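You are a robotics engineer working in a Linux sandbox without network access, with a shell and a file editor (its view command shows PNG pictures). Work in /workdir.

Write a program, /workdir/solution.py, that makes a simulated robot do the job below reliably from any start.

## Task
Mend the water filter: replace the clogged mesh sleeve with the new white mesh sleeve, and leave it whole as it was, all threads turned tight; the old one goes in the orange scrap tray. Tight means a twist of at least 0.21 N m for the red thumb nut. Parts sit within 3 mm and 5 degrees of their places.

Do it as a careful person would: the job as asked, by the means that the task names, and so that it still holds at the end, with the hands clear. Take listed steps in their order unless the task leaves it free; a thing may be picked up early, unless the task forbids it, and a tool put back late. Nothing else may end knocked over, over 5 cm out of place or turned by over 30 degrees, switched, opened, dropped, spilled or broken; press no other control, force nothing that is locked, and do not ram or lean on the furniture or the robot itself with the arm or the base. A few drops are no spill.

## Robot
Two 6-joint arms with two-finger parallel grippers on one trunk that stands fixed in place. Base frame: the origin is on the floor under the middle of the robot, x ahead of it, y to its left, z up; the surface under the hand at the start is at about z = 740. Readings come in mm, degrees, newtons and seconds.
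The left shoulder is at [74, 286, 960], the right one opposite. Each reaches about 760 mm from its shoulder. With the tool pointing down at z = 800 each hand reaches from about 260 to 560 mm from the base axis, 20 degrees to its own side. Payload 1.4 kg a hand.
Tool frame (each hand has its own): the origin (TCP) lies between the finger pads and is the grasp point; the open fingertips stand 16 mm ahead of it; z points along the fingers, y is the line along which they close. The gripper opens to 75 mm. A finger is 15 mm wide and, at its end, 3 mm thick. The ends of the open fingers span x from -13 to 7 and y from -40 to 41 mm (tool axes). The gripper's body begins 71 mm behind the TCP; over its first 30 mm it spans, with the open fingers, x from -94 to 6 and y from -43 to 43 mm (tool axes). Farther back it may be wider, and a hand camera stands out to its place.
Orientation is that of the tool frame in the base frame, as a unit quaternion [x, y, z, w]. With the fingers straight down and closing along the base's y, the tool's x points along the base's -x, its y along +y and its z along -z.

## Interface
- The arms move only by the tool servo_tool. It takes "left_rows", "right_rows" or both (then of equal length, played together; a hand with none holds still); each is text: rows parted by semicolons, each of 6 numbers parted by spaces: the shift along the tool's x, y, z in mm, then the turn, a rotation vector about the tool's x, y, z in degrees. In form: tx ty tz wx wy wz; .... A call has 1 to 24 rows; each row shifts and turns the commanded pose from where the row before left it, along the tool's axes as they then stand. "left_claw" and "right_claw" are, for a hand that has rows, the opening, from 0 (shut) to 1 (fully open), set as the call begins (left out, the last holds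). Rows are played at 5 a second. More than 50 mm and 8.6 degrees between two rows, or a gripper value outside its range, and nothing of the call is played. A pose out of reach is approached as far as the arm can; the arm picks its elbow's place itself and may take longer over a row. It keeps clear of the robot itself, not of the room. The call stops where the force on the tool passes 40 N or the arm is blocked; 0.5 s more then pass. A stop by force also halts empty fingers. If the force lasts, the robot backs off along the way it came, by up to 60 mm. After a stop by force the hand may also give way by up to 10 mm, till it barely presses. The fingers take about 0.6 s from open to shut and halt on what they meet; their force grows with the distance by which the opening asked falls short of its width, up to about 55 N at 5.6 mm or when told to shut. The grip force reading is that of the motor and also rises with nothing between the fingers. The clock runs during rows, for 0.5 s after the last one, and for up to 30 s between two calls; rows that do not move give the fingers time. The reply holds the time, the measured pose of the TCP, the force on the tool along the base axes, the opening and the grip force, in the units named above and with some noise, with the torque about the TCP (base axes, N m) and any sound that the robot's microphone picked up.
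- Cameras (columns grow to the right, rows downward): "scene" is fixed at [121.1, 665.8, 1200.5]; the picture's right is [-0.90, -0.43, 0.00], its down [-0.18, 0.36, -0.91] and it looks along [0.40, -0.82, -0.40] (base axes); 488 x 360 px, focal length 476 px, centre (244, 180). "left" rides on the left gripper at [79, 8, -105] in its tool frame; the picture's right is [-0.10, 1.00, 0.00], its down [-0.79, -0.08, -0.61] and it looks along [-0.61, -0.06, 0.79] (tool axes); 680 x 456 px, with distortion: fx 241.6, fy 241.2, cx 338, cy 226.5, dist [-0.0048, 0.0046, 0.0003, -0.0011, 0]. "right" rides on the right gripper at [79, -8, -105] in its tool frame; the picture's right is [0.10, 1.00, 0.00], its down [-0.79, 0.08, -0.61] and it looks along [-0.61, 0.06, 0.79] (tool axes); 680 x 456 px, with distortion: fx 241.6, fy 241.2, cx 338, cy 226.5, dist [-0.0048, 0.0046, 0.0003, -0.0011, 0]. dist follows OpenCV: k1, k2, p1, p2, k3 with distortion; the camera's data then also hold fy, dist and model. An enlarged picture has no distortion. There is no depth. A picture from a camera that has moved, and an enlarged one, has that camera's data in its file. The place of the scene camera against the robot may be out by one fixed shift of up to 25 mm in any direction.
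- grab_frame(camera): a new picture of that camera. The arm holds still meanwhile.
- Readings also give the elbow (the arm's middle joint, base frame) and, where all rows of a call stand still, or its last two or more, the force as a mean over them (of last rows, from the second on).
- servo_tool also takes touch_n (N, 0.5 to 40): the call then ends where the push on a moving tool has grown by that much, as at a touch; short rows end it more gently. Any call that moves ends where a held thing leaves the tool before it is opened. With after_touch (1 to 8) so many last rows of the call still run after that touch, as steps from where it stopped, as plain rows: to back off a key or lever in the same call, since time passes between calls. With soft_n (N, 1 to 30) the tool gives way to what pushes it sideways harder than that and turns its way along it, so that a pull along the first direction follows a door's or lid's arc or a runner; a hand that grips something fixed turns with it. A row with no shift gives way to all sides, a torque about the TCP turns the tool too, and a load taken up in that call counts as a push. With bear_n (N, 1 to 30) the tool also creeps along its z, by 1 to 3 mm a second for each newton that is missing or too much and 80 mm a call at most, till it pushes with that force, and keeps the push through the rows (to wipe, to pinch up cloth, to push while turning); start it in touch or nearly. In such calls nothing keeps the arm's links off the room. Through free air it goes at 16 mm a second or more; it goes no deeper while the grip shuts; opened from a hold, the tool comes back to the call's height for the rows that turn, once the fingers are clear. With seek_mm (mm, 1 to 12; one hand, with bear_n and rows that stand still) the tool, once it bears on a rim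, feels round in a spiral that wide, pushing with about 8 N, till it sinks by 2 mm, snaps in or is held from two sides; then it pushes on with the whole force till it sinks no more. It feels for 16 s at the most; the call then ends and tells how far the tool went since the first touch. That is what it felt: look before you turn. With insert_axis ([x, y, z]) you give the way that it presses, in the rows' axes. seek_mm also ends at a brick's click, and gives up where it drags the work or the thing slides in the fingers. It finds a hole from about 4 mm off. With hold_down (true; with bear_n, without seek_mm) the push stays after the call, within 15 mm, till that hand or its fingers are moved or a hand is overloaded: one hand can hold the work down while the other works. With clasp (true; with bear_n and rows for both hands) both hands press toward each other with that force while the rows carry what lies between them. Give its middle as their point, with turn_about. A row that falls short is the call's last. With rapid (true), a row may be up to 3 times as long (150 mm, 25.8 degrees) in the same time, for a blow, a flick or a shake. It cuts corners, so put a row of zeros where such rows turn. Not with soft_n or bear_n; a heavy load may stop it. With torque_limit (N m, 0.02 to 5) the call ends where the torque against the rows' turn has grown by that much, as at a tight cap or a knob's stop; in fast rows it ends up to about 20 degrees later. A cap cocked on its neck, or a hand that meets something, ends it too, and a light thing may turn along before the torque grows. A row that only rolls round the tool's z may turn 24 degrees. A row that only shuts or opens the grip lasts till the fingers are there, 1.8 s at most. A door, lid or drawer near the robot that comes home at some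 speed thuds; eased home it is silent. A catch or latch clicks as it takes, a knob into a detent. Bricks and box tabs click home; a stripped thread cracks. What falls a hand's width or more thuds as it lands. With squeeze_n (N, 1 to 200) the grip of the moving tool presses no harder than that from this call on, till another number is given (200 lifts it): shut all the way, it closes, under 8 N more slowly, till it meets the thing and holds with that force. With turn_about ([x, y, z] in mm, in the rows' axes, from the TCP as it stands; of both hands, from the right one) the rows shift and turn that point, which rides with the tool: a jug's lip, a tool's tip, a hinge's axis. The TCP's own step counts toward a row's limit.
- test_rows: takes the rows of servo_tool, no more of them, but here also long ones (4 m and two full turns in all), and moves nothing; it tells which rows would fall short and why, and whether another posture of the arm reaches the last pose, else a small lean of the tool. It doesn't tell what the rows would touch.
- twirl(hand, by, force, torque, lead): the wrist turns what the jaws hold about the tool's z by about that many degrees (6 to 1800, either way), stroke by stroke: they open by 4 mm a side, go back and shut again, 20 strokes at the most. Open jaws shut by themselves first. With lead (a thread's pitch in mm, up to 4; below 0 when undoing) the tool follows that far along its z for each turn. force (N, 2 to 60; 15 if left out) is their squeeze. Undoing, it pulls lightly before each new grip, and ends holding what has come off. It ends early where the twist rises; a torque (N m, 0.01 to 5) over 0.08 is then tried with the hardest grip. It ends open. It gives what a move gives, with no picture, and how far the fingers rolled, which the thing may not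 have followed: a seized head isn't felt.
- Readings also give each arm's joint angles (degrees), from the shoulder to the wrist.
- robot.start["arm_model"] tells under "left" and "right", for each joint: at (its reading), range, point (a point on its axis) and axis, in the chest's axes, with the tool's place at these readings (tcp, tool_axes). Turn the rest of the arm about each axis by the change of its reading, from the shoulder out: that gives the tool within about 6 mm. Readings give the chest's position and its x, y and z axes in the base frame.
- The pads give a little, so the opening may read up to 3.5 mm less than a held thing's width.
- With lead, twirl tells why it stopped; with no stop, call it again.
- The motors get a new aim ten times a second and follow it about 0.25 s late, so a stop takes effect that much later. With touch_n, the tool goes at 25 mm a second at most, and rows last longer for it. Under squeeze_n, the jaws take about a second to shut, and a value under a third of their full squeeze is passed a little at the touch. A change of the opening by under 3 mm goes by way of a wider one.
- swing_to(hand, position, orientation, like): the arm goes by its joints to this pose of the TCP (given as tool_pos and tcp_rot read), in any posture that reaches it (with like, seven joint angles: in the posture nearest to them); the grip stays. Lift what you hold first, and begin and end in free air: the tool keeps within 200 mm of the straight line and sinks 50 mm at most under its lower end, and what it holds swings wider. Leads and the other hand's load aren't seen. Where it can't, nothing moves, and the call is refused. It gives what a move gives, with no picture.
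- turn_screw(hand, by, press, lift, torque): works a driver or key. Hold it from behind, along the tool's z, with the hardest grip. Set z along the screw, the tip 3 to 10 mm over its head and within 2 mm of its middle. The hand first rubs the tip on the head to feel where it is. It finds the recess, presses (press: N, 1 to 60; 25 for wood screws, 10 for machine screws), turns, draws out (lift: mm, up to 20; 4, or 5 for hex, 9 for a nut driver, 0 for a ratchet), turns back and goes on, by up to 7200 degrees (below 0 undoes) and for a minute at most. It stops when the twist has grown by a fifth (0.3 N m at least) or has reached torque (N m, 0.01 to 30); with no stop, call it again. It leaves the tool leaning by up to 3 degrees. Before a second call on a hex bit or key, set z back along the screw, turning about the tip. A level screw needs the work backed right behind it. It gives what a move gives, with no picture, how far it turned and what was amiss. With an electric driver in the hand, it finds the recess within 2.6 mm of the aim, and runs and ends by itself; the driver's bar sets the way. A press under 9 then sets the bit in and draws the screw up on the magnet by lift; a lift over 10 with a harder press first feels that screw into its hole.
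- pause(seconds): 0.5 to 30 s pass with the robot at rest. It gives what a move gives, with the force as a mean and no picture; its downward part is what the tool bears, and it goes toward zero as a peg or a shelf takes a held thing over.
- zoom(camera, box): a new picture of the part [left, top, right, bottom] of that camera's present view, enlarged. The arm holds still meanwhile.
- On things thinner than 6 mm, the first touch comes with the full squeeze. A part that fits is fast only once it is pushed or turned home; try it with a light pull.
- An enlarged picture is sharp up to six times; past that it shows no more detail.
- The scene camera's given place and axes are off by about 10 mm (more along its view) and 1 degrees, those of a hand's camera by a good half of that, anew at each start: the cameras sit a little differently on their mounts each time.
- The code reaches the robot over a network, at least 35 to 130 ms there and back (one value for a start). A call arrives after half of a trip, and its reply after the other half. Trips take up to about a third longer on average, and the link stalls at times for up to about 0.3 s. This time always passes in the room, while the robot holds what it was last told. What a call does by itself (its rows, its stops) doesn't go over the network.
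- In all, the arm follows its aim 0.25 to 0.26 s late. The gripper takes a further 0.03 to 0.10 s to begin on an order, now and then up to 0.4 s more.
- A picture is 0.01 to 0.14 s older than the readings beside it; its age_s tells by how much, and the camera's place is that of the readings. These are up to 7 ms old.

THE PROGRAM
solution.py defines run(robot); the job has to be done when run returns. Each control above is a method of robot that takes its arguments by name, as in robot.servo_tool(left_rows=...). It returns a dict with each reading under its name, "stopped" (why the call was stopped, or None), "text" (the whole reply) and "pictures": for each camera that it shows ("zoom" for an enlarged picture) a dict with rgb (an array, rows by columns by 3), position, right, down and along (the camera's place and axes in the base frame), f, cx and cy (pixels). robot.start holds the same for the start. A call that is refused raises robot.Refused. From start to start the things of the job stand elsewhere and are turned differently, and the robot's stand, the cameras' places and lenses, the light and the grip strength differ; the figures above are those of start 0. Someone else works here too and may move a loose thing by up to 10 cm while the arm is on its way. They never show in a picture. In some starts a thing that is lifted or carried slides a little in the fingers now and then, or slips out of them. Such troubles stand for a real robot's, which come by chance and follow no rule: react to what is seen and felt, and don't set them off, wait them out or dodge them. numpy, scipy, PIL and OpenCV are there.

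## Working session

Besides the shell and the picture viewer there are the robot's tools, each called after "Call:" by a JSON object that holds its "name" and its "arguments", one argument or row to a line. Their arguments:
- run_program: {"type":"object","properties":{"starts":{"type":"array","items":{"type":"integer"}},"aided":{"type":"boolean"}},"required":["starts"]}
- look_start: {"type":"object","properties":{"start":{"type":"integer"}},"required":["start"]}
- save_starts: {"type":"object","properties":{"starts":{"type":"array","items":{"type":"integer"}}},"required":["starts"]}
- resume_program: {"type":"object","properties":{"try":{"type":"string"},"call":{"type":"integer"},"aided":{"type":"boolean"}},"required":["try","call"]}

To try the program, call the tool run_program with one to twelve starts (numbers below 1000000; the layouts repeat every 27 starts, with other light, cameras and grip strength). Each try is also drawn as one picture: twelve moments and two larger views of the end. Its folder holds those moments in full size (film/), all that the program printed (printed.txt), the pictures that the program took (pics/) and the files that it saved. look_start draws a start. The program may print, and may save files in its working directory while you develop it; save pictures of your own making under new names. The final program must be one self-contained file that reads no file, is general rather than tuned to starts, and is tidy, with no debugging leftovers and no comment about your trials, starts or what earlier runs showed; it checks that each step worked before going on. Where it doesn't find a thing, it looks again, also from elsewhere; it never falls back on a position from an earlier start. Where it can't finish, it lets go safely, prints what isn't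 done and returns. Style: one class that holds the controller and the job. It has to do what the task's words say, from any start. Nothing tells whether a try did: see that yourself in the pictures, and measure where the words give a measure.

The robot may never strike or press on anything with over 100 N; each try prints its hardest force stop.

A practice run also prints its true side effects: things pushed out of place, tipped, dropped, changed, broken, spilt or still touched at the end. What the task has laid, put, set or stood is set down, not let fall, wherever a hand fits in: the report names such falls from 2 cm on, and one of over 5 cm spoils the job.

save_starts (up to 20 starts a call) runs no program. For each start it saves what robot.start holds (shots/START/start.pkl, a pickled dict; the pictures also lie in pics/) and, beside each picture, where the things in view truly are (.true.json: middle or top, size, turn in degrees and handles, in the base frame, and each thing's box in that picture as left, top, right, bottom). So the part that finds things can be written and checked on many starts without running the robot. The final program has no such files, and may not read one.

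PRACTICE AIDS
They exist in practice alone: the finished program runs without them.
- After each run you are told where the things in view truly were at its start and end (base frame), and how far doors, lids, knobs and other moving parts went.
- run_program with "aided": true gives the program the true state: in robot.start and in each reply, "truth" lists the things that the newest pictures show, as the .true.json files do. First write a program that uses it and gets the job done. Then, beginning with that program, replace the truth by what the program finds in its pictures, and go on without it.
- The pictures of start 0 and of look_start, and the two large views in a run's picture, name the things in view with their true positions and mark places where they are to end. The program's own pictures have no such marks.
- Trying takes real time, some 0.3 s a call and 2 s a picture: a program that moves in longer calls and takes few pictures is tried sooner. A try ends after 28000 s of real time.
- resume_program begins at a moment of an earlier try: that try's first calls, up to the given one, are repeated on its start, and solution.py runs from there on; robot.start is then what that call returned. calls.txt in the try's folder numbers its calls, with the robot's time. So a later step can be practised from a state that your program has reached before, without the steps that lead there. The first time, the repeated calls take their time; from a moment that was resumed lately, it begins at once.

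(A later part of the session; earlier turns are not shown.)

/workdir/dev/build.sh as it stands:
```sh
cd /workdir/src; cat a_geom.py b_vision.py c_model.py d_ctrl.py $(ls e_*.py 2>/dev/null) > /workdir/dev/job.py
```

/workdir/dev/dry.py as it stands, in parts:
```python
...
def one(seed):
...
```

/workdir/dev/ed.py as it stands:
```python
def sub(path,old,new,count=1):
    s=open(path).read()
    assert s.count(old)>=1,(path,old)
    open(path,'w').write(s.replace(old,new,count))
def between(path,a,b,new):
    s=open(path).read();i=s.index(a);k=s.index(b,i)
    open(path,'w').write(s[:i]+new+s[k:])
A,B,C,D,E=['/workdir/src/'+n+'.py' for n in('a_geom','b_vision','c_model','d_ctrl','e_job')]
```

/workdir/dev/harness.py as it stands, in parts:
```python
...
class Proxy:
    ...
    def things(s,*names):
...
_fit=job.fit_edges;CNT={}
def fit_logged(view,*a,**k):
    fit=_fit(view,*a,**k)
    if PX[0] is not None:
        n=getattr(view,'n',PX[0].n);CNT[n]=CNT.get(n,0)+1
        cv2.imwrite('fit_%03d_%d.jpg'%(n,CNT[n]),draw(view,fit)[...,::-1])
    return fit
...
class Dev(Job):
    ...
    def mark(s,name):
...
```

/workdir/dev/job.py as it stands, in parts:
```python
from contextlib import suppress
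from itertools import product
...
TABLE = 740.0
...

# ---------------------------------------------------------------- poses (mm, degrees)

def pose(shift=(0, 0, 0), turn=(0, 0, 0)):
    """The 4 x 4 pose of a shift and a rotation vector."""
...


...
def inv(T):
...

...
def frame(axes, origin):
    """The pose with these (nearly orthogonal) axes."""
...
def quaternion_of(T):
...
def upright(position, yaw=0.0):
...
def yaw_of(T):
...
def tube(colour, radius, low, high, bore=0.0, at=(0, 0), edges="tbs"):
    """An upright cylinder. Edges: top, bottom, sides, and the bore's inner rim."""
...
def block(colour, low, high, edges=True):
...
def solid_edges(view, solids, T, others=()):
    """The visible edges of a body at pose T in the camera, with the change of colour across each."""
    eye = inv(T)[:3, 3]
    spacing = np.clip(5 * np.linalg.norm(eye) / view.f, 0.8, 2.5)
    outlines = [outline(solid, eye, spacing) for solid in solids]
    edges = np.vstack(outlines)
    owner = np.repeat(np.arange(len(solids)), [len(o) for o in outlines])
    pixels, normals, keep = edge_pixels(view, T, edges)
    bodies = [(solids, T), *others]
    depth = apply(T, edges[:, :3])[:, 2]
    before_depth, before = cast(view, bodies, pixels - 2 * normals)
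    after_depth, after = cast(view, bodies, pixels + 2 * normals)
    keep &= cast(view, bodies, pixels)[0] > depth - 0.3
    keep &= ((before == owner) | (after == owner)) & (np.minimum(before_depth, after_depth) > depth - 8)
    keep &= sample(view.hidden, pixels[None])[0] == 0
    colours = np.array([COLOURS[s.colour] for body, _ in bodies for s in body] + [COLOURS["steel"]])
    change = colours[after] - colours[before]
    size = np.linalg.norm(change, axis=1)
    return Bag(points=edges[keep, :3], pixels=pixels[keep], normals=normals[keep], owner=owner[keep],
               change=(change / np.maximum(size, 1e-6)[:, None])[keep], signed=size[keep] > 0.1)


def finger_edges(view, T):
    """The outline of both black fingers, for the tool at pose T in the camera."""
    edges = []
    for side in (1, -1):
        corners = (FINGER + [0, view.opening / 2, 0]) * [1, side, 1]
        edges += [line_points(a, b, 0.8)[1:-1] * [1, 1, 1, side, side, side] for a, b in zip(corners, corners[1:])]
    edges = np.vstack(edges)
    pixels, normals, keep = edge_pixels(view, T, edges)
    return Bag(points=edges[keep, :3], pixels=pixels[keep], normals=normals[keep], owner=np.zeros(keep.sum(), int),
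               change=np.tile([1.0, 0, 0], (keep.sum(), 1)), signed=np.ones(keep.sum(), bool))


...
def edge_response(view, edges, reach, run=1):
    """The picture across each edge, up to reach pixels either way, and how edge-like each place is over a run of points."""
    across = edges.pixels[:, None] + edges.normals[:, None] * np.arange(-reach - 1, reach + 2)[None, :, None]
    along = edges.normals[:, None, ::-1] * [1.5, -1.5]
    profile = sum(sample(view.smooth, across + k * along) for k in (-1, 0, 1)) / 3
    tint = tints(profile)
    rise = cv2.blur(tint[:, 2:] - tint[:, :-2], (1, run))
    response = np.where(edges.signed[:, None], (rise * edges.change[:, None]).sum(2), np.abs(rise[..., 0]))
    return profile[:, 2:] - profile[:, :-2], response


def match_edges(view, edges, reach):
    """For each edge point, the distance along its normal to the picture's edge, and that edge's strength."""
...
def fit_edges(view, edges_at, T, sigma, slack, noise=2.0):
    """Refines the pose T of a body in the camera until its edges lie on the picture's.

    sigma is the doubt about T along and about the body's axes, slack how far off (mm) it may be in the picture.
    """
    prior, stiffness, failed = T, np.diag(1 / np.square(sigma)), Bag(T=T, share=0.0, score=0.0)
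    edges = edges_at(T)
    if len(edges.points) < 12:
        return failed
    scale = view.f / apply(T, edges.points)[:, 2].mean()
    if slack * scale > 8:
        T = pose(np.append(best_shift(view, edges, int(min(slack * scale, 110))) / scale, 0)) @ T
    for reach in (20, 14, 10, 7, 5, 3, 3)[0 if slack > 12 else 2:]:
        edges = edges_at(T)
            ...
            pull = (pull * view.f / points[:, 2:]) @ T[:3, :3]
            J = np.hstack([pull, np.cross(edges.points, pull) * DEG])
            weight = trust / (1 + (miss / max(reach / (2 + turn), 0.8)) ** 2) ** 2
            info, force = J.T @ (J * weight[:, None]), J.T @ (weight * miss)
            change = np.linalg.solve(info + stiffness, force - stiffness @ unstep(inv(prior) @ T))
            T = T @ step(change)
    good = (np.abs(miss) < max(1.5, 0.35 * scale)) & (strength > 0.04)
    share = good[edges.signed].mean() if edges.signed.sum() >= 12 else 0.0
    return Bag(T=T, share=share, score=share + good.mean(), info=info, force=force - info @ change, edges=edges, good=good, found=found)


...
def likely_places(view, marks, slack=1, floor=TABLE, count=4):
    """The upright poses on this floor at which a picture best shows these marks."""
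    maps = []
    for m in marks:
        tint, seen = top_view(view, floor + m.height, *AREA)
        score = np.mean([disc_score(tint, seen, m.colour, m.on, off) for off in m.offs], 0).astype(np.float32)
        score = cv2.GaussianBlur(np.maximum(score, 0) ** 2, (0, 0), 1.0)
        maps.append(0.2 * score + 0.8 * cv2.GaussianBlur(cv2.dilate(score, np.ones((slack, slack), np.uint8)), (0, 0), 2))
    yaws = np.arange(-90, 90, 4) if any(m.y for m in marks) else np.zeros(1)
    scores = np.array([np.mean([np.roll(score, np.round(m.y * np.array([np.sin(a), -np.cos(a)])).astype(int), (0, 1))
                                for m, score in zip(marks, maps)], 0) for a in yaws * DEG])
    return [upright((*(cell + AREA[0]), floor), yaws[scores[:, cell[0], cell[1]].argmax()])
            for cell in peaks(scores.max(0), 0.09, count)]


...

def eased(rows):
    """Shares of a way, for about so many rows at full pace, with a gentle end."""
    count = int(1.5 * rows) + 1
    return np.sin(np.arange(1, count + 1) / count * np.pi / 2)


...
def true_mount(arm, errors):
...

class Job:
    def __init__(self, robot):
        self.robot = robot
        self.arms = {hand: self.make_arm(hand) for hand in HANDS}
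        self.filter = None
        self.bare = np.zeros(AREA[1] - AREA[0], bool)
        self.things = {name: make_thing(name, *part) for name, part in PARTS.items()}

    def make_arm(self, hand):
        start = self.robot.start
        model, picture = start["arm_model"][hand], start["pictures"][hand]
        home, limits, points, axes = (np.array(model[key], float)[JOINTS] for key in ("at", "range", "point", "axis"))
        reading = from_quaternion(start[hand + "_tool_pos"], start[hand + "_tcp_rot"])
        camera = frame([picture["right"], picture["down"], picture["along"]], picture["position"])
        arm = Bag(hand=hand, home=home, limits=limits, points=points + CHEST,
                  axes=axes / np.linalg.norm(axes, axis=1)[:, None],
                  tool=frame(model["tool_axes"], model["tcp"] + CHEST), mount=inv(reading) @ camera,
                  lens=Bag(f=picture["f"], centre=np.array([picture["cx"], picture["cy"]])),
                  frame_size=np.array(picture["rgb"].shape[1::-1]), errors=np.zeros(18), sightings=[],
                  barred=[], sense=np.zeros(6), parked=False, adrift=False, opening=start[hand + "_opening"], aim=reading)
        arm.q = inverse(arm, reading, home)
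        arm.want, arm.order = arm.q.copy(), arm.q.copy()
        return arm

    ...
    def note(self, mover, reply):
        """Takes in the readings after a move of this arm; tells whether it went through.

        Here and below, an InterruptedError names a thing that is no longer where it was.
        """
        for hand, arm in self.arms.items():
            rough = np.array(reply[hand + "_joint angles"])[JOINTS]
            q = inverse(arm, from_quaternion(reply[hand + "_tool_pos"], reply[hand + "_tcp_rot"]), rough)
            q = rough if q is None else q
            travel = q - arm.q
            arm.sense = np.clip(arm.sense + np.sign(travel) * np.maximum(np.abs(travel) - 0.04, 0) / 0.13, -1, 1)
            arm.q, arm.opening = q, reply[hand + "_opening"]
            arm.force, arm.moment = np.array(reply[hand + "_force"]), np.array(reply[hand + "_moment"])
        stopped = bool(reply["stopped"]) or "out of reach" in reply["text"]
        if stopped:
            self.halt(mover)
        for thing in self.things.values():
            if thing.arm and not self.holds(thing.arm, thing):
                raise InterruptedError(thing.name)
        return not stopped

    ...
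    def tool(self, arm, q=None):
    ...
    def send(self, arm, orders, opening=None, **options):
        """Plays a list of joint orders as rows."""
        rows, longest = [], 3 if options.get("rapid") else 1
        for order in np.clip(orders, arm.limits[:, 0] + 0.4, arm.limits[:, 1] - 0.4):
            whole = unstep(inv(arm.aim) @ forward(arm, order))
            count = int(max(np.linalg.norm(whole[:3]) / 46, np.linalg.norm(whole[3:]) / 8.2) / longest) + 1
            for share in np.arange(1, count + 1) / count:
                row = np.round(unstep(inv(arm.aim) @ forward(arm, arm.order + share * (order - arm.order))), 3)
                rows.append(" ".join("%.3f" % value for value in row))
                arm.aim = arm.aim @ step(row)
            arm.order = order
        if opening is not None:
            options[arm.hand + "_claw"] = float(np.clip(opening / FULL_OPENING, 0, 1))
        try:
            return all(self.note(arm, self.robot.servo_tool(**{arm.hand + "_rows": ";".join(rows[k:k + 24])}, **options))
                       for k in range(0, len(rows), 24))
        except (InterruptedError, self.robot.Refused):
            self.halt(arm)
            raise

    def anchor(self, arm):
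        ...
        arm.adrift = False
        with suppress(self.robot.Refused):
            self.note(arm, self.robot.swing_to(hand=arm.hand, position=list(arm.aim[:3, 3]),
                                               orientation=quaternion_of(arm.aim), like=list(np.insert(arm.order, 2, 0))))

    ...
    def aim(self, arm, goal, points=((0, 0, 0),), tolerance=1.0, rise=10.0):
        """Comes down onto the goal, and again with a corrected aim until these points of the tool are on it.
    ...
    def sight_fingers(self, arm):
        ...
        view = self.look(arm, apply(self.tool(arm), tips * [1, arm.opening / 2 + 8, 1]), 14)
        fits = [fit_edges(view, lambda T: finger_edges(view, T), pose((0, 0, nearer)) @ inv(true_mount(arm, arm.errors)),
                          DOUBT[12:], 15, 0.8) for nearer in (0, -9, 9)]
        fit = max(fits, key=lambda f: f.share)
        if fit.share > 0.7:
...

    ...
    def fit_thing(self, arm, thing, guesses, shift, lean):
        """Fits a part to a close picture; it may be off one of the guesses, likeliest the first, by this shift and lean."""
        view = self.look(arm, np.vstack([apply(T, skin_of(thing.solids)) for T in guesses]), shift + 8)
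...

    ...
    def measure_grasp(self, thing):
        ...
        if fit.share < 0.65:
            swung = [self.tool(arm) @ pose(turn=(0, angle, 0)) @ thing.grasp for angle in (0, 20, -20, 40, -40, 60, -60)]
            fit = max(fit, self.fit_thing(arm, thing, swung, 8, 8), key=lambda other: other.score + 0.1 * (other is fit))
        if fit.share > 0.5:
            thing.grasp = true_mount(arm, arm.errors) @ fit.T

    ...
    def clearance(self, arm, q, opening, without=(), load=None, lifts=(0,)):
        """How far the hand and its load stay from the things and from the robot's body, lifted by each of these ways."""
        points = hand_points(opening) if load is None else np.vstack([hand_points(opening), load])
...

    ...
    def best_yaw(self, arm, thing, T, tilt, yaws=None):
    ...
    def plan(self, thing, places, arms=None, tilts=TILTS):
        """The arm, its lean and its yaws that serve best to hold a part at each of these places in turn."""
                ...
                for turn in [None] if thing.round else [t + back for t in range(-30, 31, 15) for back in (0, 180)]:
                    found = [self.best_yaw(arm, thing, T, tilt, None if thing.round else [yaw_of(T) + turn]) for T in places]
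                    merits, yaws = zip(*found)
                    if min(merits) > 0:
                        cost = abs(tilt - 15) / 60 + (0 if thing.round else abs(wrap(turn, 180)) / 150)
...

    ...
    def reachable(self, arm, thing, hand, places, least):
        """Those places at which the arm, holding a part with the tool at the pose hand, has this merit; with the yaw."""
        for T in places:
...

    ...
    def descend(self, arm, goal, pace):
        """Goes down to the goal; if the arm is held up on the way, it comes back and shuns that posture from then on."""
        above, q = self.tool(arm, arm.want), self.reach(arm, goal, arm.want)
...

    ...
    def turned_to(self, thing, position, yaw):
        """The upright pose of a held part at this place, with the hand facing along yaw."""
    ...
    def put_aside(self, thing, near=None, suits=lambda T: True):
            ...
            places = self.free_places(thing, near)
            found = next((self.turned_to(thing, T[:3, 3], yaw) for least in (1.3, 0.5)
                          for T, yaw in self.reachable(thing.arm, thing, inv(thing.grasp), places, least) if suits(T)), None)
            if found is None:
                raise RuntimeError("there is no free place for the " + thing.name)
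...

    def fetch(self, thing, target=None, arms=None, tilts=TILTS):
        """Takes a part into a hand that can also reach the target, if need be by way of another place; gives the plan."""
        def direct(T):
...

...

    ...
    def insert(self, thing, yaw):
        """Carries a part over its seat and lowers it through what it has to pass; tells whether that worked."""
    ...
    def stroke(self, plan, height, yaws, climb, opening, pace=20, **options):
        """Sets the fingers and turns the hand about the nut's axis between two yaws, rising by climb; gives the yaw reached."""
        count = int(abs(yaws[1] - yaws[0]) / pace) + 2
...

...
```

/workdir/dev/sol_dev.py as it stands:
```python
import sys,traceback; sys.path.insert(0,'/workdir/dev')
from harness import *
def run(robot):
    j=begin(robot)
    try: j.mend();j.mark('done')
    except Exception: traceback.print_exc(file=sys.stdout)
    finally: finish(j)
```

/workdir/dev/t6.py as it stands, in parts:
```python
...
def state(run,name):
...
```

```bash
cd /workdir; PYTHONPATH=dev python3 - <<'EOF'
from ed import *
sub(A,'from contextlib import suppress','''"""Mends the water filter: takes it apart, scraps the clogged sleeve and puts it together with the new one.

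Things are found by fitting the edges of simple solids to the hand cameras' pictures. The same fits
calibrate each arm, and line up a held part with its seat. Lengths are in mm and angles in degrees.
"""

from contextlib import suppress''')
sub(A,'# ---------------------------------------------------------------- poses (mm, degrees)','# ---------------------------------------------------------------- poses')

sub(B,'''    """The picture across each edge, up to reach pixels either way, and how edge-like each place is over a run of points."""''',
 '''    """The picture's slope across each edge, reach pixels either way, and how edge-like it is over a run of points."""''')
sub(B,'''    return Bag(T=T, share=share, score=share + good.mean(), info=info, force=force - info @ change, edges=edges, good=good, found=found)''',
 '''    return Bag(T=T, share=share, score=share + good.mean(), info=info, force=force - info @ change)''')
sub(B,'''    sigma is the doubt about T along and about the body's axes, slack how far off (mm) it may be in the picture.
''','''    sigma is the doubt about T along and about the body's axes, slack how far off (mm) it may be in the picture.
    The result's share tells how many of the edges were met; info and force are the fit's normal equations.
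''')
sub(B,'''        maps.append(0.2 * score + 0.8 * cv2.GaussianBlur(cv2.dilate(score, np.ones((slack, slack), np.uint8)), (0, 0), 2))''',
'''        spread = cv2.GaussianBlur(cv2.dilate(score, np.ones((slack, slack), np.uint8)), (0, 0), 2)
        maps.append(0.2 * score + 0.8 * spread)''')
sub(B,'''normals=normals[keep], owner=owner[keep],
               change''','''normals=normals[keep],
               change''')
sub(B,'''normals=normals[keep], owner=np.zeros(keep.sum(), int),
''','''normals=normals[keep],
''')
EOF
cat > src/c_model.py <<'EOF'


# ---------------------------------------------------------------- the robot

JOINTS = [0, 1, 3, 4, 5, 6]  # the joints that move, of the seven that are read
CHEST = np.array([0.0, 0.0, 960.0])
PIVOT = pose((400, 0, TABLE))  # the middle of the work area
AREA = np.array([[150, -420], [660, 420]])
FULL_OPENING = 75.0

# For each joint: how far friction keeps it behind its order, how far it sags, and the play in its gear.
LAG = np.array([0.2, 0.95, 0.65, 0.7, 0.45, 0.35])
SAG = np.array([0.0, 0.0, -0.28, 0.25, 0.0, 0.0])
BACKLASH = np.array([-0.13, 0.0, 0.0, 0.0, 0.0, -0.07])

# How far an arm's stand, joint readings and camera mount may be off, and how much a sighting strays besides.
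DOUBT = np.array([15, 15, 3, 0.3, 0.3, 3] + [1.5, 1.5, 1.5, 4, 4, 4] + [6, 6, 6, 0.7, 0.7, 0.7])
STRAY = np.diag(np.square([0.3, 0.3, 0.3, 0.1, 0.1, 0.1]))

# The hand in the tool's frame: its outline as its camera sees it, and a finger's (z, back, thickness).
FINGER = np.array([[6.57, 14.74, -30], [6.45, 7.55, -12.69], [5.6, 3.01, 15.5], [5.6, 0.16, 15.7],
                   [-7.7, -0.33, 12.23], [-39.85, 1.37, -25]])
FINGER_ROOT = np.array([[-90, 0, -70], [7, 0, -70], [7, 36, -70], [7, 30, -48]])
GRIPPER = np.array([[7, -60, -62], [7, 60, -62], [-94, 60, -62], [-94, -60, -62]])
FINGER_SLICES = [(15, -8, 3), (0, -18, 6), (-13, -30, 8), (-30, -45, 14), (-48, -68, 28)]
SLAB = [block("black", (-110, -430, 810), (168, 430, 895))]  # what the arms stand on

TILTS = (15, 25, 3, 35, -10, -25)
NUT_TILTS = (15, 22, 29, 35)
OUTLOOKS = [(x, y) for x in (250, 350, 450) for y in (-230, -70, 70, 230)]
FEELERS = [(0, 0), (0, 0), (-1.3, 0), (1.3, 0), (0, 1.3), (0, -1.3)]  # aims for a part that won't go in
SURE = 0.55  # the share of its edges that a thing has to show


# ---------------------------------------------------------------- the filter and its parts

# Tints against the steel of the table.
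COLOURS = {"steel": (0, 0, 0), "black": (-1, 0, 0), "red": (-0.3, 1.4, 0.7), "brass": (-0.3, 0.25, 1),
           "blue": (-0.5, -0.6, -1.2), "white": (0.6, 0, 0), "mesh": (-0.3, 0, 0), "grime": (-0.7, 0.2, 0.4),
           "tan": (-0.2, 0.25, 0.6), "orange": (0, 0.55, 0.85)}

STUDS = (-70.0, 70.0)
PITCH = 1.25
THREAD = 7.6  # how far above its seat a nut leaves its thread
TIGHT = 0.42  # N m: the twist asked for, and a margin for the wrist's friction

BODY = [block("steel", (-54.3, -93.4, 0), (54.3, 93.4, 12)), tube("brass", 35.9, 12, 54.7, bore=26.1, edges="tbsi")]
BODY += [block("brass", (x, -14, 18), (x + 36, 14, 46), edges=False) for x in (-62, 26)]
BODY += [tube("brass", 11.85, 12, 54.6, at=(0, y)) for y in STUDS]
BODY += [tube("steel", 4, 54.6, 82, at=(0, y), edges="s") for y in STUDS]
BODY_MARKS = [mark("brass", 55, 31, [42])] + [mark("brass", 55, 8, [18], y) for y in STUDS]


def sleeve(colour, rim, mesh, edges):
    solids = [tube(rim, 22.9, 62, 72, bore=18.9, edges="tsi"), tube(mesh, 22, 10, 62, bore=19.5, edges=edges),
              tube(rim, 22.9, 0.8, 10, bore=18.9, edges="bs")]
    return dict(solids=solids, marks=[mark(colour, 72, 21, [15, 26])],
                width=45.8, top=72, grip=62, depth=2, gates=[39], play=2.2)


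# A part is held at the height grip, that far (depth) ahead of the TCP. On its way down to its seat
# it has to pass something narrow at each of the heights in gates. It may end off centre by play.
OLD_SLEEVE = sleeve("tan", "tan", "grime", "bs")
NEW_SLEEVE = sleeve("white", "steel", "mesh", "b")
COVER = dict(solids=[tube("black", 29.3, 0.7, 53.2), block("black", (-13.85, -84.8, 0.7), (13.85, 84.8, 9))],
             marks=[mark("black", 53, 22, [36])] + [mark("black", 9, 9, [19], y) for y in STUDS],
             width=58.8, top=53, grip=34, depth=2, gates=[47, 27], play=2.5)
NUT = dict(solids=[tube("red", 14.77, 6.7, 17.6, bore=3.9, edges="tbsi"), tube("red", 7, 0, 6.7, edges="")],
           marks=[mark("red", 18, 8, [21])],
           width=29.3, top=18, grip=13, depth=9, gates=[18], play=2.5)
STRAINER = dict(solids=[tube("blue", 22.24, 30.2, 43.6, bore=13.9, edges="tbsi"),
                        tube("blue", 17.6, 0, 30.2, bore=14, edges="")],
                marks=[mark("blue", 43.6, 18, [28])],
                width=44.5, top=44, grip=39, depth=12, gates=[30], play=2.2)
TRAY = dict(solids=[block("orange", (-60, -75, 0), (60, 75, 4))]
            + [block("orange", (x, -75, 0), (x + 4, 75, 30)) for x in (-60, 56)]
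            + [block("orange", (-60, y, 0), (60, y + 4, 30)) for y in (-75, 71)])

# Each thing's kind, and its seat in the filter's frame.
PARTS = {"right nut": (NUT, (0, STUDS[0], 64)), "left nut": (NUT, (0, STUDS[1], 64)),
         "cover": (COVER, (0, 0, 55)), "strainer": (STRAINER, (0, 0, 58)),
         "old sleeve": (OLD_SLEEVE, (0, 0, 16)), "new sleeve": (NEW_SLEEVE, (0, 0, 16)),
         "tray": (TRAY, (0, 0, 0))}
EOF
PYTHONPATH=dev python3 - <<'EOF'
from ed import *
sub(D,'''

def eased(rows):''','''

# ---------------------------------------------------------------- helpers of the controller

def eased(rows):''')
sub(D,'''class Job:
    def __init__''','''class Job:
    """The controller of both arms, and the job.

    Of an arm, q are the joint readings, want the angles it is meant to have, order those it was told
    to have, and aim the commanded pose. Of a thing, a lost place is raised as an InterruptedError with
    its name; a step that can't be done as planned raises a RuntimeError.
    """

    def __init__''')
sub(D,'''        """Takes in the readings after a move of this arm; tells whether it went through.

        Here and below, an InterruptedError names a thing that is no longer where it was.
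        """''','''        """Takes in the readings after a move of this arm; tells whether it went through."""''')
sub(D,'''    to have, and aim the commanded pose. Of a thing, a lost place is raised as an InterruptedError with
    its name; a step that can't be done as planned raises a RuntimeError.''','''    to have, and aim the commanded pose. An InterruptedError names a thing that is no longer where it
    was; a RuntimeError tells why a step can't be done as planned.''')
sub(D,'''                  barred=[], sense=np.zeros(6), parked=False, adrift=False, opening=start[hand + "_opening"], aim=reading)''',
'''                  barred=[], sense=np.zeros(6), parked=False, adrift=False,
                  opening=start[hand + "_opening"], aim=reading)''')
sub(D,'''        try:
            return all(self.note(arm, self.robot.servo_tool(**{arm.hand + "_rows": ";".join(rows[k:k + 24])}, **options))
                       for k in range(0, len(rows), 24))
''','''        calls = [{arm.hand + "_rows": ";".join(rows[k:k + 24])} for k in range(0, len(rows), 24)]
        try:
            return all(self.note(arm, self.robot.servo_tool(**call, **options)) for call in calls)
''')
sub(D,'''            self.note(arm, self.robot.swing_to(hand=arm.hand, position=list(arm.aim[:3, 3]),
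                                               orientation=quaternion_of(arm.aim), like=list(np.insert(arm.order, 2, 0))))''',
'''            reply = self.robot.swing_to(hand=arm.hand, position=list(arm.aim[:3, 3]),
                                        orientation=quaternion_of(arm.aim), like=list(np.insert(arm.order, 2, 0)))
            self.note(arm, reply)''')
sub(E,'''        fits = [fit_edges(view, lambda T: finger_edges(view, T), pose((0, 0, nearer)) @ inv(true_mount(arm, arm.errors)),
                          DOUBT[12:], 15, 0.8) for nearer in (0, -9, 9)]''','''        guesses = [pose((0, 0, nearer)) @ inv(true_mount(arm, arm.errors)) for nearer in (0, -9, 9)]
        fits = [fit_edges(view, lambda T: finger_edges(view, T), guess, DOUBT[12:], 15, 0.8) for guess in guesses]''')
sub(E,'''"""Fits a part to a close picture; it may be off one of the guesses, likeliest the first, by this shift and lean."""''',
'''"""Fits a part to a close picture; it is within this shift and lean of a guess, likeliest the first."""''')
sub(E,'''            swung = [self.tool(arm) @ pose(turn=(0, angle, 0)) @ thing.grasp for angle in (0, 20, -20, 40, -40, 60, -60)]
            fit = max(fit, self.fit_thing(arm, thing, swung, 8, 8), key=lambda other: other.score + 0.1 * (other is fit))
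''','''            swung = [self.tool(arm) @ pose(turn=(0, a, 0)) @ thing.grasp for a in (0, 20, -20, 40, -40, 60, -60)]
            wider = self.fit_thing(arm, thing, swung, 8, 8)
            fit = wider if wider.score > fit.score + 0.1 else fit
''')
sub(E,'''"""How far the hand and its load stay from the things and from the robot's body, lifted by each of these ways."""''',
'''"""How far the hand and its load stay from the things and the robot's body, at each of these lifts."""''')
sub(E,'''                    found = [self.best_yaw(arm, thing, T, tilt, None if thing.round else [yaw_of(T) + turn]) for T in places]
                    merits, yaws = zip(*found)
''','''                    merits, yaws = zip(*(self.best_yaw(arm, thing, T, tilt, None if thing.round else [yaw_of(T) + turn])
                                         for T in places))
''')
sub(E,'''"""Those places at which the arm, holding a part with the tool at the pose hand, has this merit; with the yaw."""''',
'''"""The places, and yaws, at which the arm has this merit when it holds a part with the tool at the pose hand."""''')
sub(E,'''"""Goes down to the goal; if the arm is held up on the way, it comes back and shuns that posture from then on."""''',
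'''"""Goes down to the goal; an arm that is held up comes back, and shuns that posture from then on."""''')
sub(E,'''            found = next((self.turned_to(thing, T[:3, 3], yaw) for least in (1.3, 0.5)
                          for T, yaw in self.reachable(thing.arm, thing, inv(thing.grasp), places, least) if suits(T)), None)''',
'''            found = next((self.turned_to(thing, T[:3, 3], yaw) for least in (1.3, 0.5)
                          for T, yaw in self.reachable(thing.arm, thing, inv(thing.grasp), places, least)
                          if suits(T)), None)''')
sub(E,'''"""Takes a part into a hand that can also reach the target, if need be by way of another place; gives the plan."""''',
'''"""Takes a part into a hand that also reaches the target, if need be by another place; gives the plan."""''')
sub(E,'''"""Sets the fingers and turns the hand about the nut's axis between two yaws, rising by climb; gives the yaw reached."""''',
'''"""Sets the fingers and turns the hand about the nut between two yaws, rising by climb; gives the last yaw."""''')
sub('/workdir/dev/harness.py',"    fit=_fit(view,*a,**k)\n","""    fit=_fit(view,*a,**k)
    if fit.share>0:
        fit.edges=a[0](fit.T);d,st=match_edges(view,fit.edges,3);fit.good=(np.abs(d)<max(1.5,.35*view.f/fit.T[2,3]))&(st>.04)
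""")
sub('/workdir/dev/harness.py',"    if fit.share>0:\n","    if fit.share>0 and len(a[0](fit.T).points)>3:\n")
EOF
bash dev/build.sh; awk 'length>120{print FILENAME":"FNR": "length}' src/*.py; cd dev; export OMP_NUM_THREADS=1; cat dry.py | head -60; timeout 500 python3 dry.py 0 3
```

```text
# planning dry run: kinematic robot, perfect sight
import sys,traceback
from t6 import *
class Fake:
    n=0;last={'time':0};Refused=KeyError
class Dry(Job):
    def persist(s,a,t): s.k0=getattr(s,'k0',-1)+1;s.stage='s%d'%s.k0;Job.persist(s,a,t)
    def send(s,arm,orders,opening=None,**o):
        for q in orders:
            assert q is not None
            s.minroom=min(s.minroom,min((q-arm.limits[:,0]).min(),(arm.limits[:,1]-q).min()))
        arm.order=orders[-1];arm.q=arm.want.copy();s.calls+=1
        if opening is not None: arm.opening=opening if opening>0 else 29.3
        for t in s.things.values():
            if t.arm is arm: arm.opening=t.width
        arm.moment=np.array([0,0,0.])
        if 'torque_limit' in o:
            s.k=getattr(s,'k',0)+1
            return s.k%3!=0
        return True
    def holds(s,a,t): return True
    def tighten(s,plan,h):
        Job.tighten(s,plan,h);s.notes.append('N%s%d:%d'%(plan.arm.hand[0],plan.tilt,plan.high-plan.low));return 24,True
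    def lower(s,arm,way,beyond=7.):
        s.lift(arm,-way-(beyond if beyond==10 else 0),4);return 0
    def route(s,arm,goal,op):
        t0=time.time();e=Job.route(s,arm,goal,op);s.rt=max(getattr(s,'rt',0),time.time()-t0);return e
    def anchor(s,a): pass
    def sight_filter(s,*a): pass
    def measure_grasp(s,t): pass
    def locate(s,arm,t,g,slack=6):
        if t.name in s.moves and t.T is not None and s.stage in('s5','s6','s7','s8','s9'):
            s.moves.remove(t.name);s.new=s.moved_place(t);s.gone=True
        return not getattr(s,'gone',0)
    def moved_place(s,t):
        for _ in range(200):
            a=s.rng.uniform(0,7);T=pose(s.rng.uniform(50,100)*np.array([np.cos(a),np.sin(a),0]))@t.T
            if s.ok(t,T): return T
        return t.T
    def ok(s,t,T,gap=15):
        return 185<T[0,3]<590 and abs(T[1,3])<380 and distance_to(s.bodies([t.name]),apply(T,skin_of(t.solids)))>gap
    def survey(s,arm): return None
    def drags_sleeve(s,t): return False
    def review(s,arm): return False
    def spot(s,arm,t,v):
        if t.name!='tray': t.T=s.new;s.gone=False
        return True
    def spot_seated(s,*a): return False
    def sits(s,arm,t): t.rest=t.seat.copy();return True
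    def get_bearings(s,a): pass
    def pick(s,t,plan):
        s.notes.append('%s:%s%d'%(t.name[:5],plan.arm.hand[0],plan.tilt));Job.pick(s,t,plan)
RUNS=['020_start%d'%s for s in(19,1,5,14,15,16,17,18,22,23,24,25)]+['017_start%d'%s for s in(0,2,12,20,3,10,7,26)]+['018_start%d'%s for s in(4,6,8,9,11,13)]
def one(seed):
    rng=np.random.default_rng(seed);st=RUNS[seed%len(RUNS)]
    j=Dry.__new__(Dry);vars(j).update(vars(state(st,'cal')));j.rng=rng;j.robot=Fake
    old=j.things;j.things={n:make_thing(n,*p) for n,p in PARTS.items()}
    for n in('tray','new sleeve'): j.things[n].T=old[n].T
    j.minroom=99;j.calls=0;j.notes=[];j.stage=''
    for a in j.arms.values(): a.q=a.want.copy();a.barred=[]
0 020_start19 F[385.  15.] yaw 0 S[ 272. -123.] ok rt 1.9 room -0.3 calls 212 new s:r-10 Nl15:220 Nr15:225
1 020_start1 F[446.  44.] yaw -2 S[ 431. -123.] ok rt 1.9 room 2.8 calls 214 new s:l25 new s:r25 Nl15:220 Nr15:225
2 020_start5 F[ 437. -106.] yaw -0 S[577. -68.] ok rt 1.7 room 3.6 calls 208 old s:l25 new s:r35 new s:l25 Nr15:225 Nr15:225
```

```bash
cd /workdir; cp dev/sol_dev.py solution.py
```

```text
(no output)
```

Call:
{"name": "run_program", "arguments": {
  "starts": [195,196,197,198,199,200,201,202,203,204,205,206]
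}}

```text
start 195: the program ran to its end; ended at 944 s after 441 calls; force stops 0; side effects: none; picture: runs/029_start195/film.png
truly, at the start (base frame, mm): 
truly, at the end (base frame, mm): 
The filter is mended.

start 196: the program ran to its end; ended at 937 s after 443 calls; force stops 0; side effects: none; picture: runs/029_start196/film.png
truly, at the start (base frame, mm): 
truly, at the end (base frame, mm): 
The new sleeve is not where it should be; looking for it.
The filter is mended.

start 197: the program ran to its end; ended at 1026 s after 485 calls; force stops 0; side effects: none; picture: runs/029_start197/film.png
truly, at the start (base frame, mm): 
truly, at the end (base frame, mm): 
The strainer is not where it should be; looking for it.
#366 wiggle left nut 15.8 9.8
#440 wiggle right nut 15.6 7.2
The filter is mended.

start 198: the program ran to its end; ended at 990 s after 506 calls; force stops 0; side effects: none; picture: runs/029_start198/film.png
truly, at the start (base frame, mm): 
truly, at the end (base frame, mm): 
The cover is not where it should be; looking for it.
The filter is mended.

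start 199: the program ran to its end; ended at 823 s after 378 calls; force stops 0; side effects: none; picture: runs/029_start199/film.png
truly, at the start (base frame, mm): 
truly, at the end (base frame, mm): 
The right nut is not where it should be; looking for it.
#377 ERROR the right nut is out of the hands' reach
#377 ERROR the right nut is out of the hands' reach
#377 ERROR the right nut is out of the hands' reach
#377 ERROR the right nut is out of the hands' reach
#377 ERROR the right nut is out of the hands' reach
#377 ERROR the right nut is out of the hands' reach
Stopped: the right nut is out of the hands' reach.
Not done: tighten the right nut.

start 200: the program ran to its end; ended at 973 s after 454 calls; force stops 0; side effects: none; picture: runs/029_start200/film.png
truly, at the start (base frame, mm): 
truly, at the end (base frame, mm): 
#243 SLID new sleeve [1.37 0.02 5.07] 0.7
The filter is mended.

start 201: the program ran to its end; ended at 963 s after 504 calls; force stops 0; side effects: none; picture: runs/029_start201/film.png
truly, at the start (base frame, mm): 
truly, at the end (base frame, mm): 
The filter is mended.

start 202: the program ran to its end; ended at 1012 s after 468 calls; force stops 0; side effects: none; picture: runs/029_start202/film.png
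truly, at the start (base frame, mm): 
truly, at the end (base frame, mm): 
#427 wiggle right nut 16.4 10.4
The filter is mended.

start 203: the program ran to its end; ended at 940 s after 455 calls; force stops 0; side effects: none; picture: runs/029_start203/film.png
truly, at the start (base frame, mm): 
truly, at the end (base frame, mm): 
The filter is mended.

start 204: the program ran to its end; ended at 1026 s after 538 calls; force stops 0; side effects: none; picture: runs/029_start204/film.png
truly, at the start (base frame, mm): 
truly, at the end (base frame, mm): 
The filter is mended.

start 205: the program ran to its end; ended at 982 s after 450 calls; force stops 0; side effects: none; picture: runs/029_start205/film.png
truly, at the start (base frame, mm): 
truly, at the end (base frame, mm): 
#344 wiggle left nut 15.4 6.4
The filter is mended.

start 206: the program ran to its end; ended at 983 s after 475 calls; force stops 0; side effects: none; picture: runs/029_start206/film.png
truly, at the start (base frame, mm): 
truly, at the end (base frame, mm): 
The new sleeve is not where it should be; looking for it.
The filter is mended.
```

```bash
cd /workdir; cp dev/good_023.py solution.py; cat runs/029_start199/marks.txt; tail -32 runs/029_start199/fits.txt; python3 dev/lg2.py 029_start199 362 380; ls runs/029_start199 | grep 'view_3[67].*png'
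```

```text
MARK cal 37 t 64.2
MARK s0 37 t 64.2
#37 right nut right 15 -95 130 0
MARK s1 92 t 201.1
#92 left nut right 15 -78 147 2
MARK s2 142 t 330.5
#142 pick cover right 2.25 15 [-1. 58.] [380. -81. 796.]
MARK s3 163 t 370.9
#163 pick strainer right 2.18 15 [19.] [381. -82. 798.]
MARK s4 186 t 409.4
#186 pick old sleeve left 1.60 25 [-50. -22.] [381. -82. 756.]
MARK s5 209 t 462.5
#209 pick new sleeve right 1.16 -10 [ -2. -41.] [216. -52. 740.]
#238 new sleeve sits True [-0.88  0.19  0.28] lean 0.8 yaw -37.1
MARK s6 238 t 515.1
#238 pick strainer right 1.66 15 [83. 19.] [238. 134. 745.]
#267 strainer sits True [-0.86 -0.79  0.1 ] lean 1.5 yaw -0.3
MARK s7 267 t 562.1
#267 pick cover right 2.24 15 [59. -2.] [ 283. -256.  740.]
#302 cover sits True [0.48 0.57 0.07] lean 0.2 yaw 0.3
MARK s8 302 t 614.3
#302 left nut right 15 -78 147 2
#302 pick left nut right 2.14 15 [76.] [253.  45. 743.]
#351 twists at 0.06 [0.4  0.52 0.65] True
#362 left nut sits True [ 0.1  -0.13  0.21] lean 1.3 yaw -0.0
MARK s9 362 t 767.1
#362 right nut right 15 -95 130 0
#362 pick right nut right 2.09 15 [70.] [ 252. -136.  740.]
MARK lost368 368 t 779.5
#377 right nut right 15 -95 130 0
#377 right nut right 15 -95 130 0
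#377 right nut right 15 -95 130 0
#377 right nut right 15 -95 130 0
#377 right nut right 15 -95 130 0
#377 right nut right 15 -95 130 0
MARK done 378 t 823.1
317 right nut 0.81 lean 1.1 d [ 2.2  0.1 -2.4] at [380.2 -11.9 878.5] yaw -130.9
318 filter 0.92 lean 0.1 d [ 0.1  0.5 -0.2] at [381.3 -81.8 740.5] yaw -1.7
321 right nut 0.87 lean 0.6 d [-0.6 -0.   0.5] at [382.6 -11.9 827.7] yaw -131.7
321 right nut 0.89 lean 0.1 d [-3.2 -0.1  3.1] at [383.3 -11.9 827.2] yaw -131.7
321 right nut 0.85 lean 1.2 d [ 1.7  0.  -2. ] at [381.6 -12.  828.3] yaw -131.7
322 filter 0.90 lean 0.3 d [-0.8  1.1 -0.1] at [380.5 -80.9 740.5] yaw -1.5
361 filter 0.88 lean 0.3 d [-0.7  1.5  0.5] at [380.  -79.9 741.4] yaw -1.6
362 right nut 0.83 lean 1.3 d [-0.2 -0.3  0.2] at [381.9 -10.6 805.9] yaw -1.6
362 right nut 0.84 lean 1.1 d [-2.6 -0.6  3.5] at [382.2 -10.6 805.6] yaw -1.6
362 right nut 0.83 lean 1.3 d [ 2.4 -0.1 -3.3] at [381.8 -10.6 805.9] yaw -1.6
367 right nut 0.00 lean 0.0 d [0. 0. 0.] at [ 252.3 -136.3  740.2] yaw -31.8
367 right nut 0.00 lean 0.0 d [0. 0. 0.] at [ 254.  -131.2  733. ] yaw -31.8
367 right nut 0.00 lean 0.0 d [ 0.  0. -0.] at [ 250.7 -141.4  747.4] yaw -31.8
368 right nut 0.00 lean 0.0 d [0. 0. 0.] at [ 252.3 -136.3  740.2] yaw -31.8
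368 right nut 0.00 lean 0.0 d [0. 0. 0.] at [ 256.2 -124.3  723.3] yaw -31.8
368 right nut 0.00 lean 0.0 d [-0.  0.  0.] at [ 248.5 -148.3  757. ] yaw -31.8
374 filter 0.79 lean 0.1 d [-1.8 -1.4 -1.9] at [378.5 -81.6 739.8] yaw -1.5
375 right nut 0.01 lean 1.7 d [ 5.3 -1.5  5. ] at [ 382.1 -153.1  808.7] yaw -1.4
375 right nut 0.00 lean 1.7 d [ 5.2 -1.8  4.9] at [ 385.8 -153.6  804. ] yaw -1.4
375 right nut 0.01 lean 1.6 d [ 5.3 -1.   4.9] at [ 378.3 -152.3  813.3] yaw -1.4
375 right nut 0.02 lean 0.9 d [2.7 0.2 2.6] at [ 379.5 -151.4  814.3] yaw -1.5
375 right nut 0.01 lean 0.9 d [3.1 0.5 2.7] at [ 383.8 -151.3  809.9] yaw -1.5
375 right nut 0.00 lean 0.9 d [ 2.8 -0.6  2.6] at [ 375.7 -152.   818.9] yaw -1.4
375 right nut 0.05 lean 0.9 d [4.5 0.5 4. ] at [ 381.3 -151.1  823.8] yaw -1.5
375 right nut 0.05 lean 0.9 d [4.6 0.3 4.1] at [ 385.3 -151.5  819.4] yaw -1.5
375 right nut 0.05 lean 0.9 d [4.5 0.5 4. ] at [ 377.4 -150.8  828.3] yaw -1.5
376 right nut 0.74 lean 0.1 d [0.5 0.8 1. ] at [ 207.5 -104.2  741. ] yaw -0.0
376 right nut 0.74 lean 0.1 d [-0.9 -0.8 14.4] at [ 207.5 -104.1  739.6] yaw -0.0
376 right nut 0.71 lean 0.1 d [  1.9   2.4 -12.9] at [ 207.4 -104.3  741.9] yaw -0.0
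377 right nut 0.76 lean 0.1 d [0.  0.  0.8] at [ 207.5 -104.2  740.8] yaw -0.0
377 right nut 0.83 lean 0.1 d [-0.3 -0.4  4. ] at [ 207.7 -104.   738.1] yaw -0.0
377 right nut 0.68 lean 0.1 d [ 0.5  0.5 -3.5] at [ 207.3 -104.4  742.4] yaw -0.0
    362 right nut 0.83 lean 1.3 d [-0.2 -0.3  0.2] at [381.9 -10.6 805.9] yaw -1.6
363 773.2 servo r 2 None [387.3, -18.5, 886.8] F [0.3, 0.0, -1.2] op 41.4 0.2 
364 776.9 servo r 15 0.71 [266.0, -145.9, 888.6] F [1.0, 2.0, -0.5] op 53.3 0.0 
365 777.7 swing r 1 None [266.0, -145.9, 888.5] F [0.5, 1.5, 0.1] op 53.3 0.1 
366 779.5 servo r 6 None [264.5, -147.2, 804.3] F [-0.8, 0.1, 1.2] op 53.3 0.1 
    367 right nut 0.00 lean 0.0 d [0. 0. 0.] at [ 252.3 -136.3  740.2] yaw -31.8
    368 right nut 0.00 lean 0.0 d [0. 0. 0.] at [ 252.3 -136.3  740.2] yaw -31.8
369 781.9 servo r 2 0.92 [264.1, -147.1, 804.0] F [-1.1, 0.0, 2.1] op 69.1 0.2 
370 783.3 servo r 4 None [266.4, -145.4, 848.6] F [0.1, 0.1, -1.0] op 69.1 0.0 
371 787.5 servo r 17 None [262.7, -147.3, 955.7] F [-0.4, -1.2, -0.4] op 69.1 0.0 
372 788.3 swing r 1 None [262.3, -147.1, 955.9] F [-1.0, -1.2, -0.8] op 69.1 0.1 
    373 look
    374 filter 0.79 lean 0.1 d [-1.8 -1.4 -1.9] at [378.5 -81.6 739.8] yaw -1.5
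    375 right nut 0.05 lean 0.9 d [4.5 0.5 4. ] at [ 381.3 -151.1  823.8] yaw -1.5
    376 right nut 0.74 lean 0.1 d [0.5 0.8 1. ] at [ 207.5 -104.2  741. ] yaw -0.0
    377 right nut 0.83 lean 0.1 d [-0.3 -0.4  4. ] at [ 207.7 -104.   738.1] yaw -0.0
378 823.1 servo r 11 None [292.6, -410.3, 991.8] F [2.6, -1.6, 1.5] op 69.1 0.1 
view_361.png
view_362.png
view_367.png
view_368.png
view_373.png
view_374.png
view_375.png
view_376.png
view_377.png
```

View /workdir/runs/029_start199/film.png

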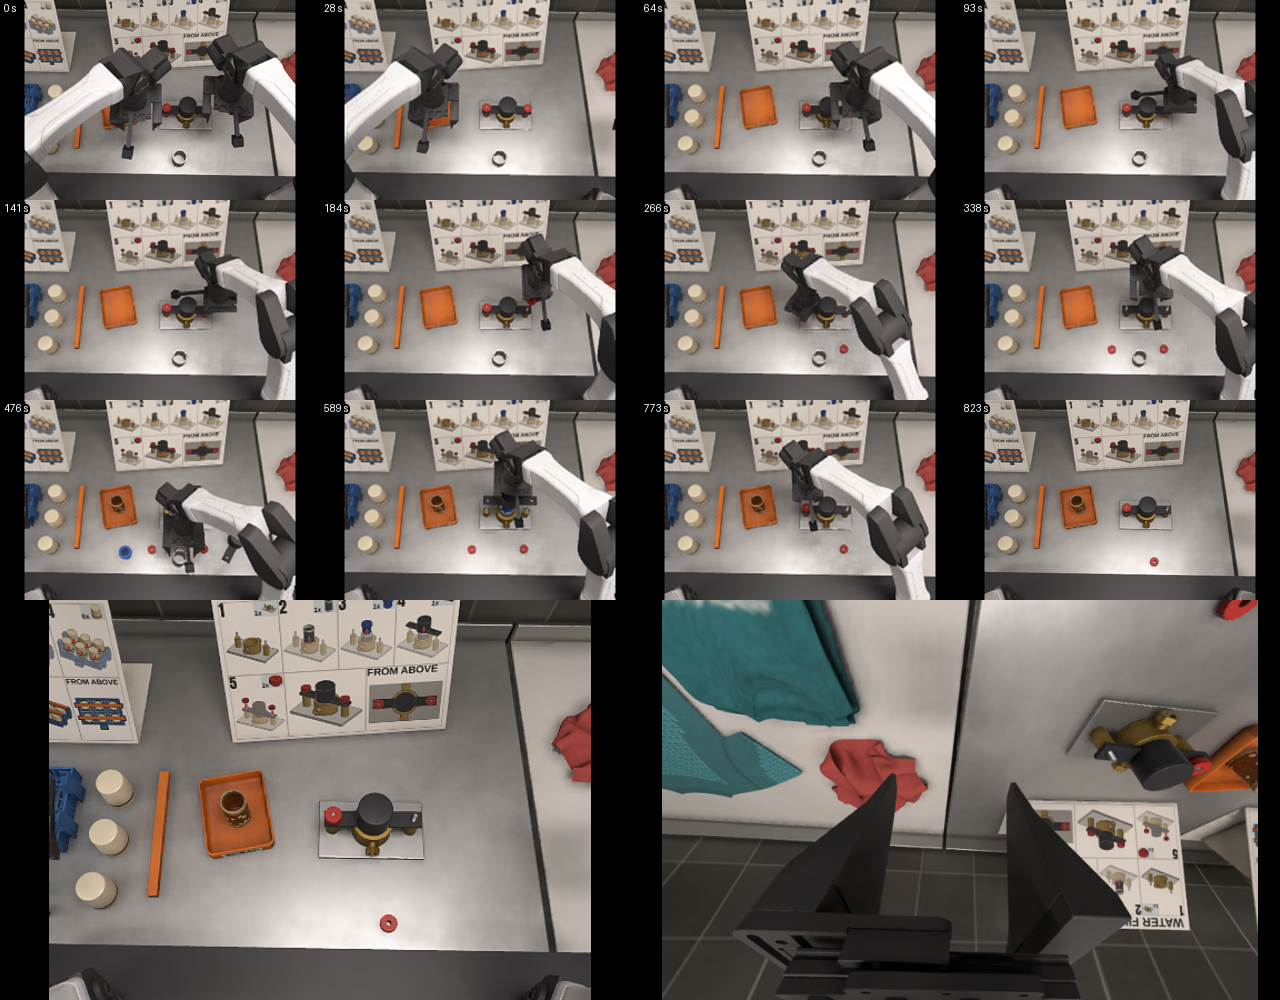

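```bash
cd /workdir/dev; export OMP_NUM_THREADS=1; cat t6.py | head -30; cat > t24.py <<'EOF'
from t6 import *
j=state('029_start199','s9')
for a in j.arms.values(): a.barred=[]
print(j.arms['right'].limits.T)
for n in j.things:
    j.things[n].T=None
j.filter=upright((900,0,740))
name=sys.argv[1];tilts=eval(sys.argv[2])
t=j.things[name];t.rest=None
for x in range(180,251,10):
    row=[]
    for y in range(-330,31,40):
        t.T=upright((x,y,740));p=j.plan(t,[t.T],None,tilts)
        row.append('      .      ' if p is None else '%s%4d%5d %.1f'%(p.arm.hand[0],p.tilt,p.yaws[0],p.merit))
    print(x,'|'.join(row))
EOF
(python3 t24.py 'right nut' 'TILTS' > d0.txt &  python3 t24.py 'right nut' '(-35,-45,45)' > d1.txt; wait); cat d0.txt d1.txt
```

```text
from harness import *
import glob
def state(run,name):
    j=Dev.__new__(Dev);vars(j).update(pickle.load(open('/workdir/runs/%s/mark_%s.pkl'%(run,name),'rb'))[1]);return j
if __name__=='__main__':
  for s in(0,2,12,20,3,10,7,26):
    j=state('017_start%d'%s,'cal');print(s,j.filter[:3,3],j.things['new sleeve'].T[:3,3],j.things['tray'].T[:3,3])
    for n in('right nut','left nut'):
        t=j.things[n];(low,high),a=j.nut_plan(t);print('  ',n,a.hand,round(low),round(high),[round(j.room(a,j.solve(a,raised(j.grasp_pose(t,j.place_of(t),low,15),z)))) for z in(0,25,55,70,90)],[round(j.room(a,j.solve(a,raised(j.grasp_pose(t,j.place_of(t),(low+high)/2,15),z)))) for z in(0,25,55,70,90,130)])
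  print(a.limits)
[[-148.  -88.    2.  -88.    2. -118.]
 [ 173.  118.  175.   88.  178.  118.]]
180       .      |      .      |      .      |      .      |      .      |      .      |      .      |      .      |      .      |      .      
190       .      |      .      |      .      |      .      |      .      |      .      |      .      |      .      |      .      |      .      
200 r -25   62 0.6|r -25   64 0.5|      .      |      .      |      .      |      .      |      .      |      .      |      .      |      .      
210 r -25   63 1.2|r -25   63 1.1|l  35  -89 1.1|l  25  -88 1.2|l  15  -87 1.0|r -25   63 0.6|r -25   69 0.1|r -25   59 -0.2|r -25   62 -0.3|l -25  -60 -0.4
220 r   3   79 1.5|r   3   78 1.4|l  35  -88 1.6|l  25  -87 1.6|l  25  -86 1.5|l  15  -84 1.7|l  15  -82 1.5|l  15  -80 1.4|l  15  -92 1.3|l  15  -89 1.3
230 r  15   79 1.9|r  15   78 2.0|r  15   76 1.8|r  15   87 1.8|r  15   82 1.9|l  15  -83 2.2|l  15  -81 2.0|l  15  -94 1.9|l  15  -91 2.0|l  15  -87 1.8
240 r  15  -84 2.0|r  15  -86 2.0|r  15   75 2.0|r  15   71 2.0|r  15   80 2.0|l  15  -82 2.2|l  15  -80 2.2|l  15  -77 2.2|l  15  -89 2.1|l  15  -86 2.1
250 r  15  -83 2.0|r  15  -86 2.0|r  15   74 2.0|r  15   70 2.0|r  15   79 2.1|l  15  -81 2.2|l  15  -79 2.2|l  15  -76 2.2|l  15  -73 2.2|r  15   75 2.1
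[[-148.  -88.    2.  -88.    2. -118.]
 [ 173.  118.  175.   88.  178.  118.]]
180 r -45    0 0.1|r -45  -10 0.1|r -45   -7 0.1|r -45   -8 0.0|r -45  -12 -0.0|r -45   -5 -0.1|r -45    0 -0.6|l -35    3 -0.4|l -35    6 -0.2|l -35   -6 -0.5
190 r -45    2 0.5|r -45  -10 0.5|r -45   -8 0.5|r -45  -10 0.5|l -45   30 0.5|l -35   31 0.4|l -35   33 0.4|l -35   20 0.5|l -35   22 0.5|l -35   25 0.3
200 r -45   47 0.9|r -35   49 0.8|r -45  -55 0.7|r -45  -42 0.8|l -45   31 1.0|l -45   33 0.9|l -45   34 0.8|r -45  -29 0.8|l -45   24 0.9|l -45   27 0.8
210 r -35   48 1.3|r -35   48 1.3|r -35   63 1.1|r -45  -59 1.1|r -45  -49 1.1|r -45  -41 1.1|r -45  -35 1.1|l -35   23 1.1|r -45  -27 1.1|l -45   29 1.0
220 r -35  -70 1.3|r -35  -71 1.3|r -35   62 1.2|r -35  -30 1.1|r -35  -20 1.1|l -35   35 1.1|r -35  -22 1.1|l -35   24 1.1|l -35   27 1.2|l -35   30 1.2
230 r -35  -85 1.3|r -35  -71 1.3|r -35  -58 1.3|r -35  -47 1.3|r -35  -37 1.3|r -35  -30 1.3|r -35  -23 1.3|r -35  -34 1.2|r -35  -30 1.2|r -35  -27 1.2
240 r -35  -84 1.3|r -35  -71 1.3|r -35  -59 1.3|r -35  -48 1.3|r -35  -39 1.3|r -35  -31 1.3|r -35  -40 1.2|r -35  -35 1.2|r -35  -31 1.2|r -35  -28 1.2
250 r -35  -83 1.3|r -35  -71 1.3|r -35  -60 1.3|r -35  -49 1.3|r -35  -40 1.3|r -35  -33 1.3|r -35  -42 1.2|r -35  -37 1.2|r -35  -33 1.2|r -35  -29 1.2
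```

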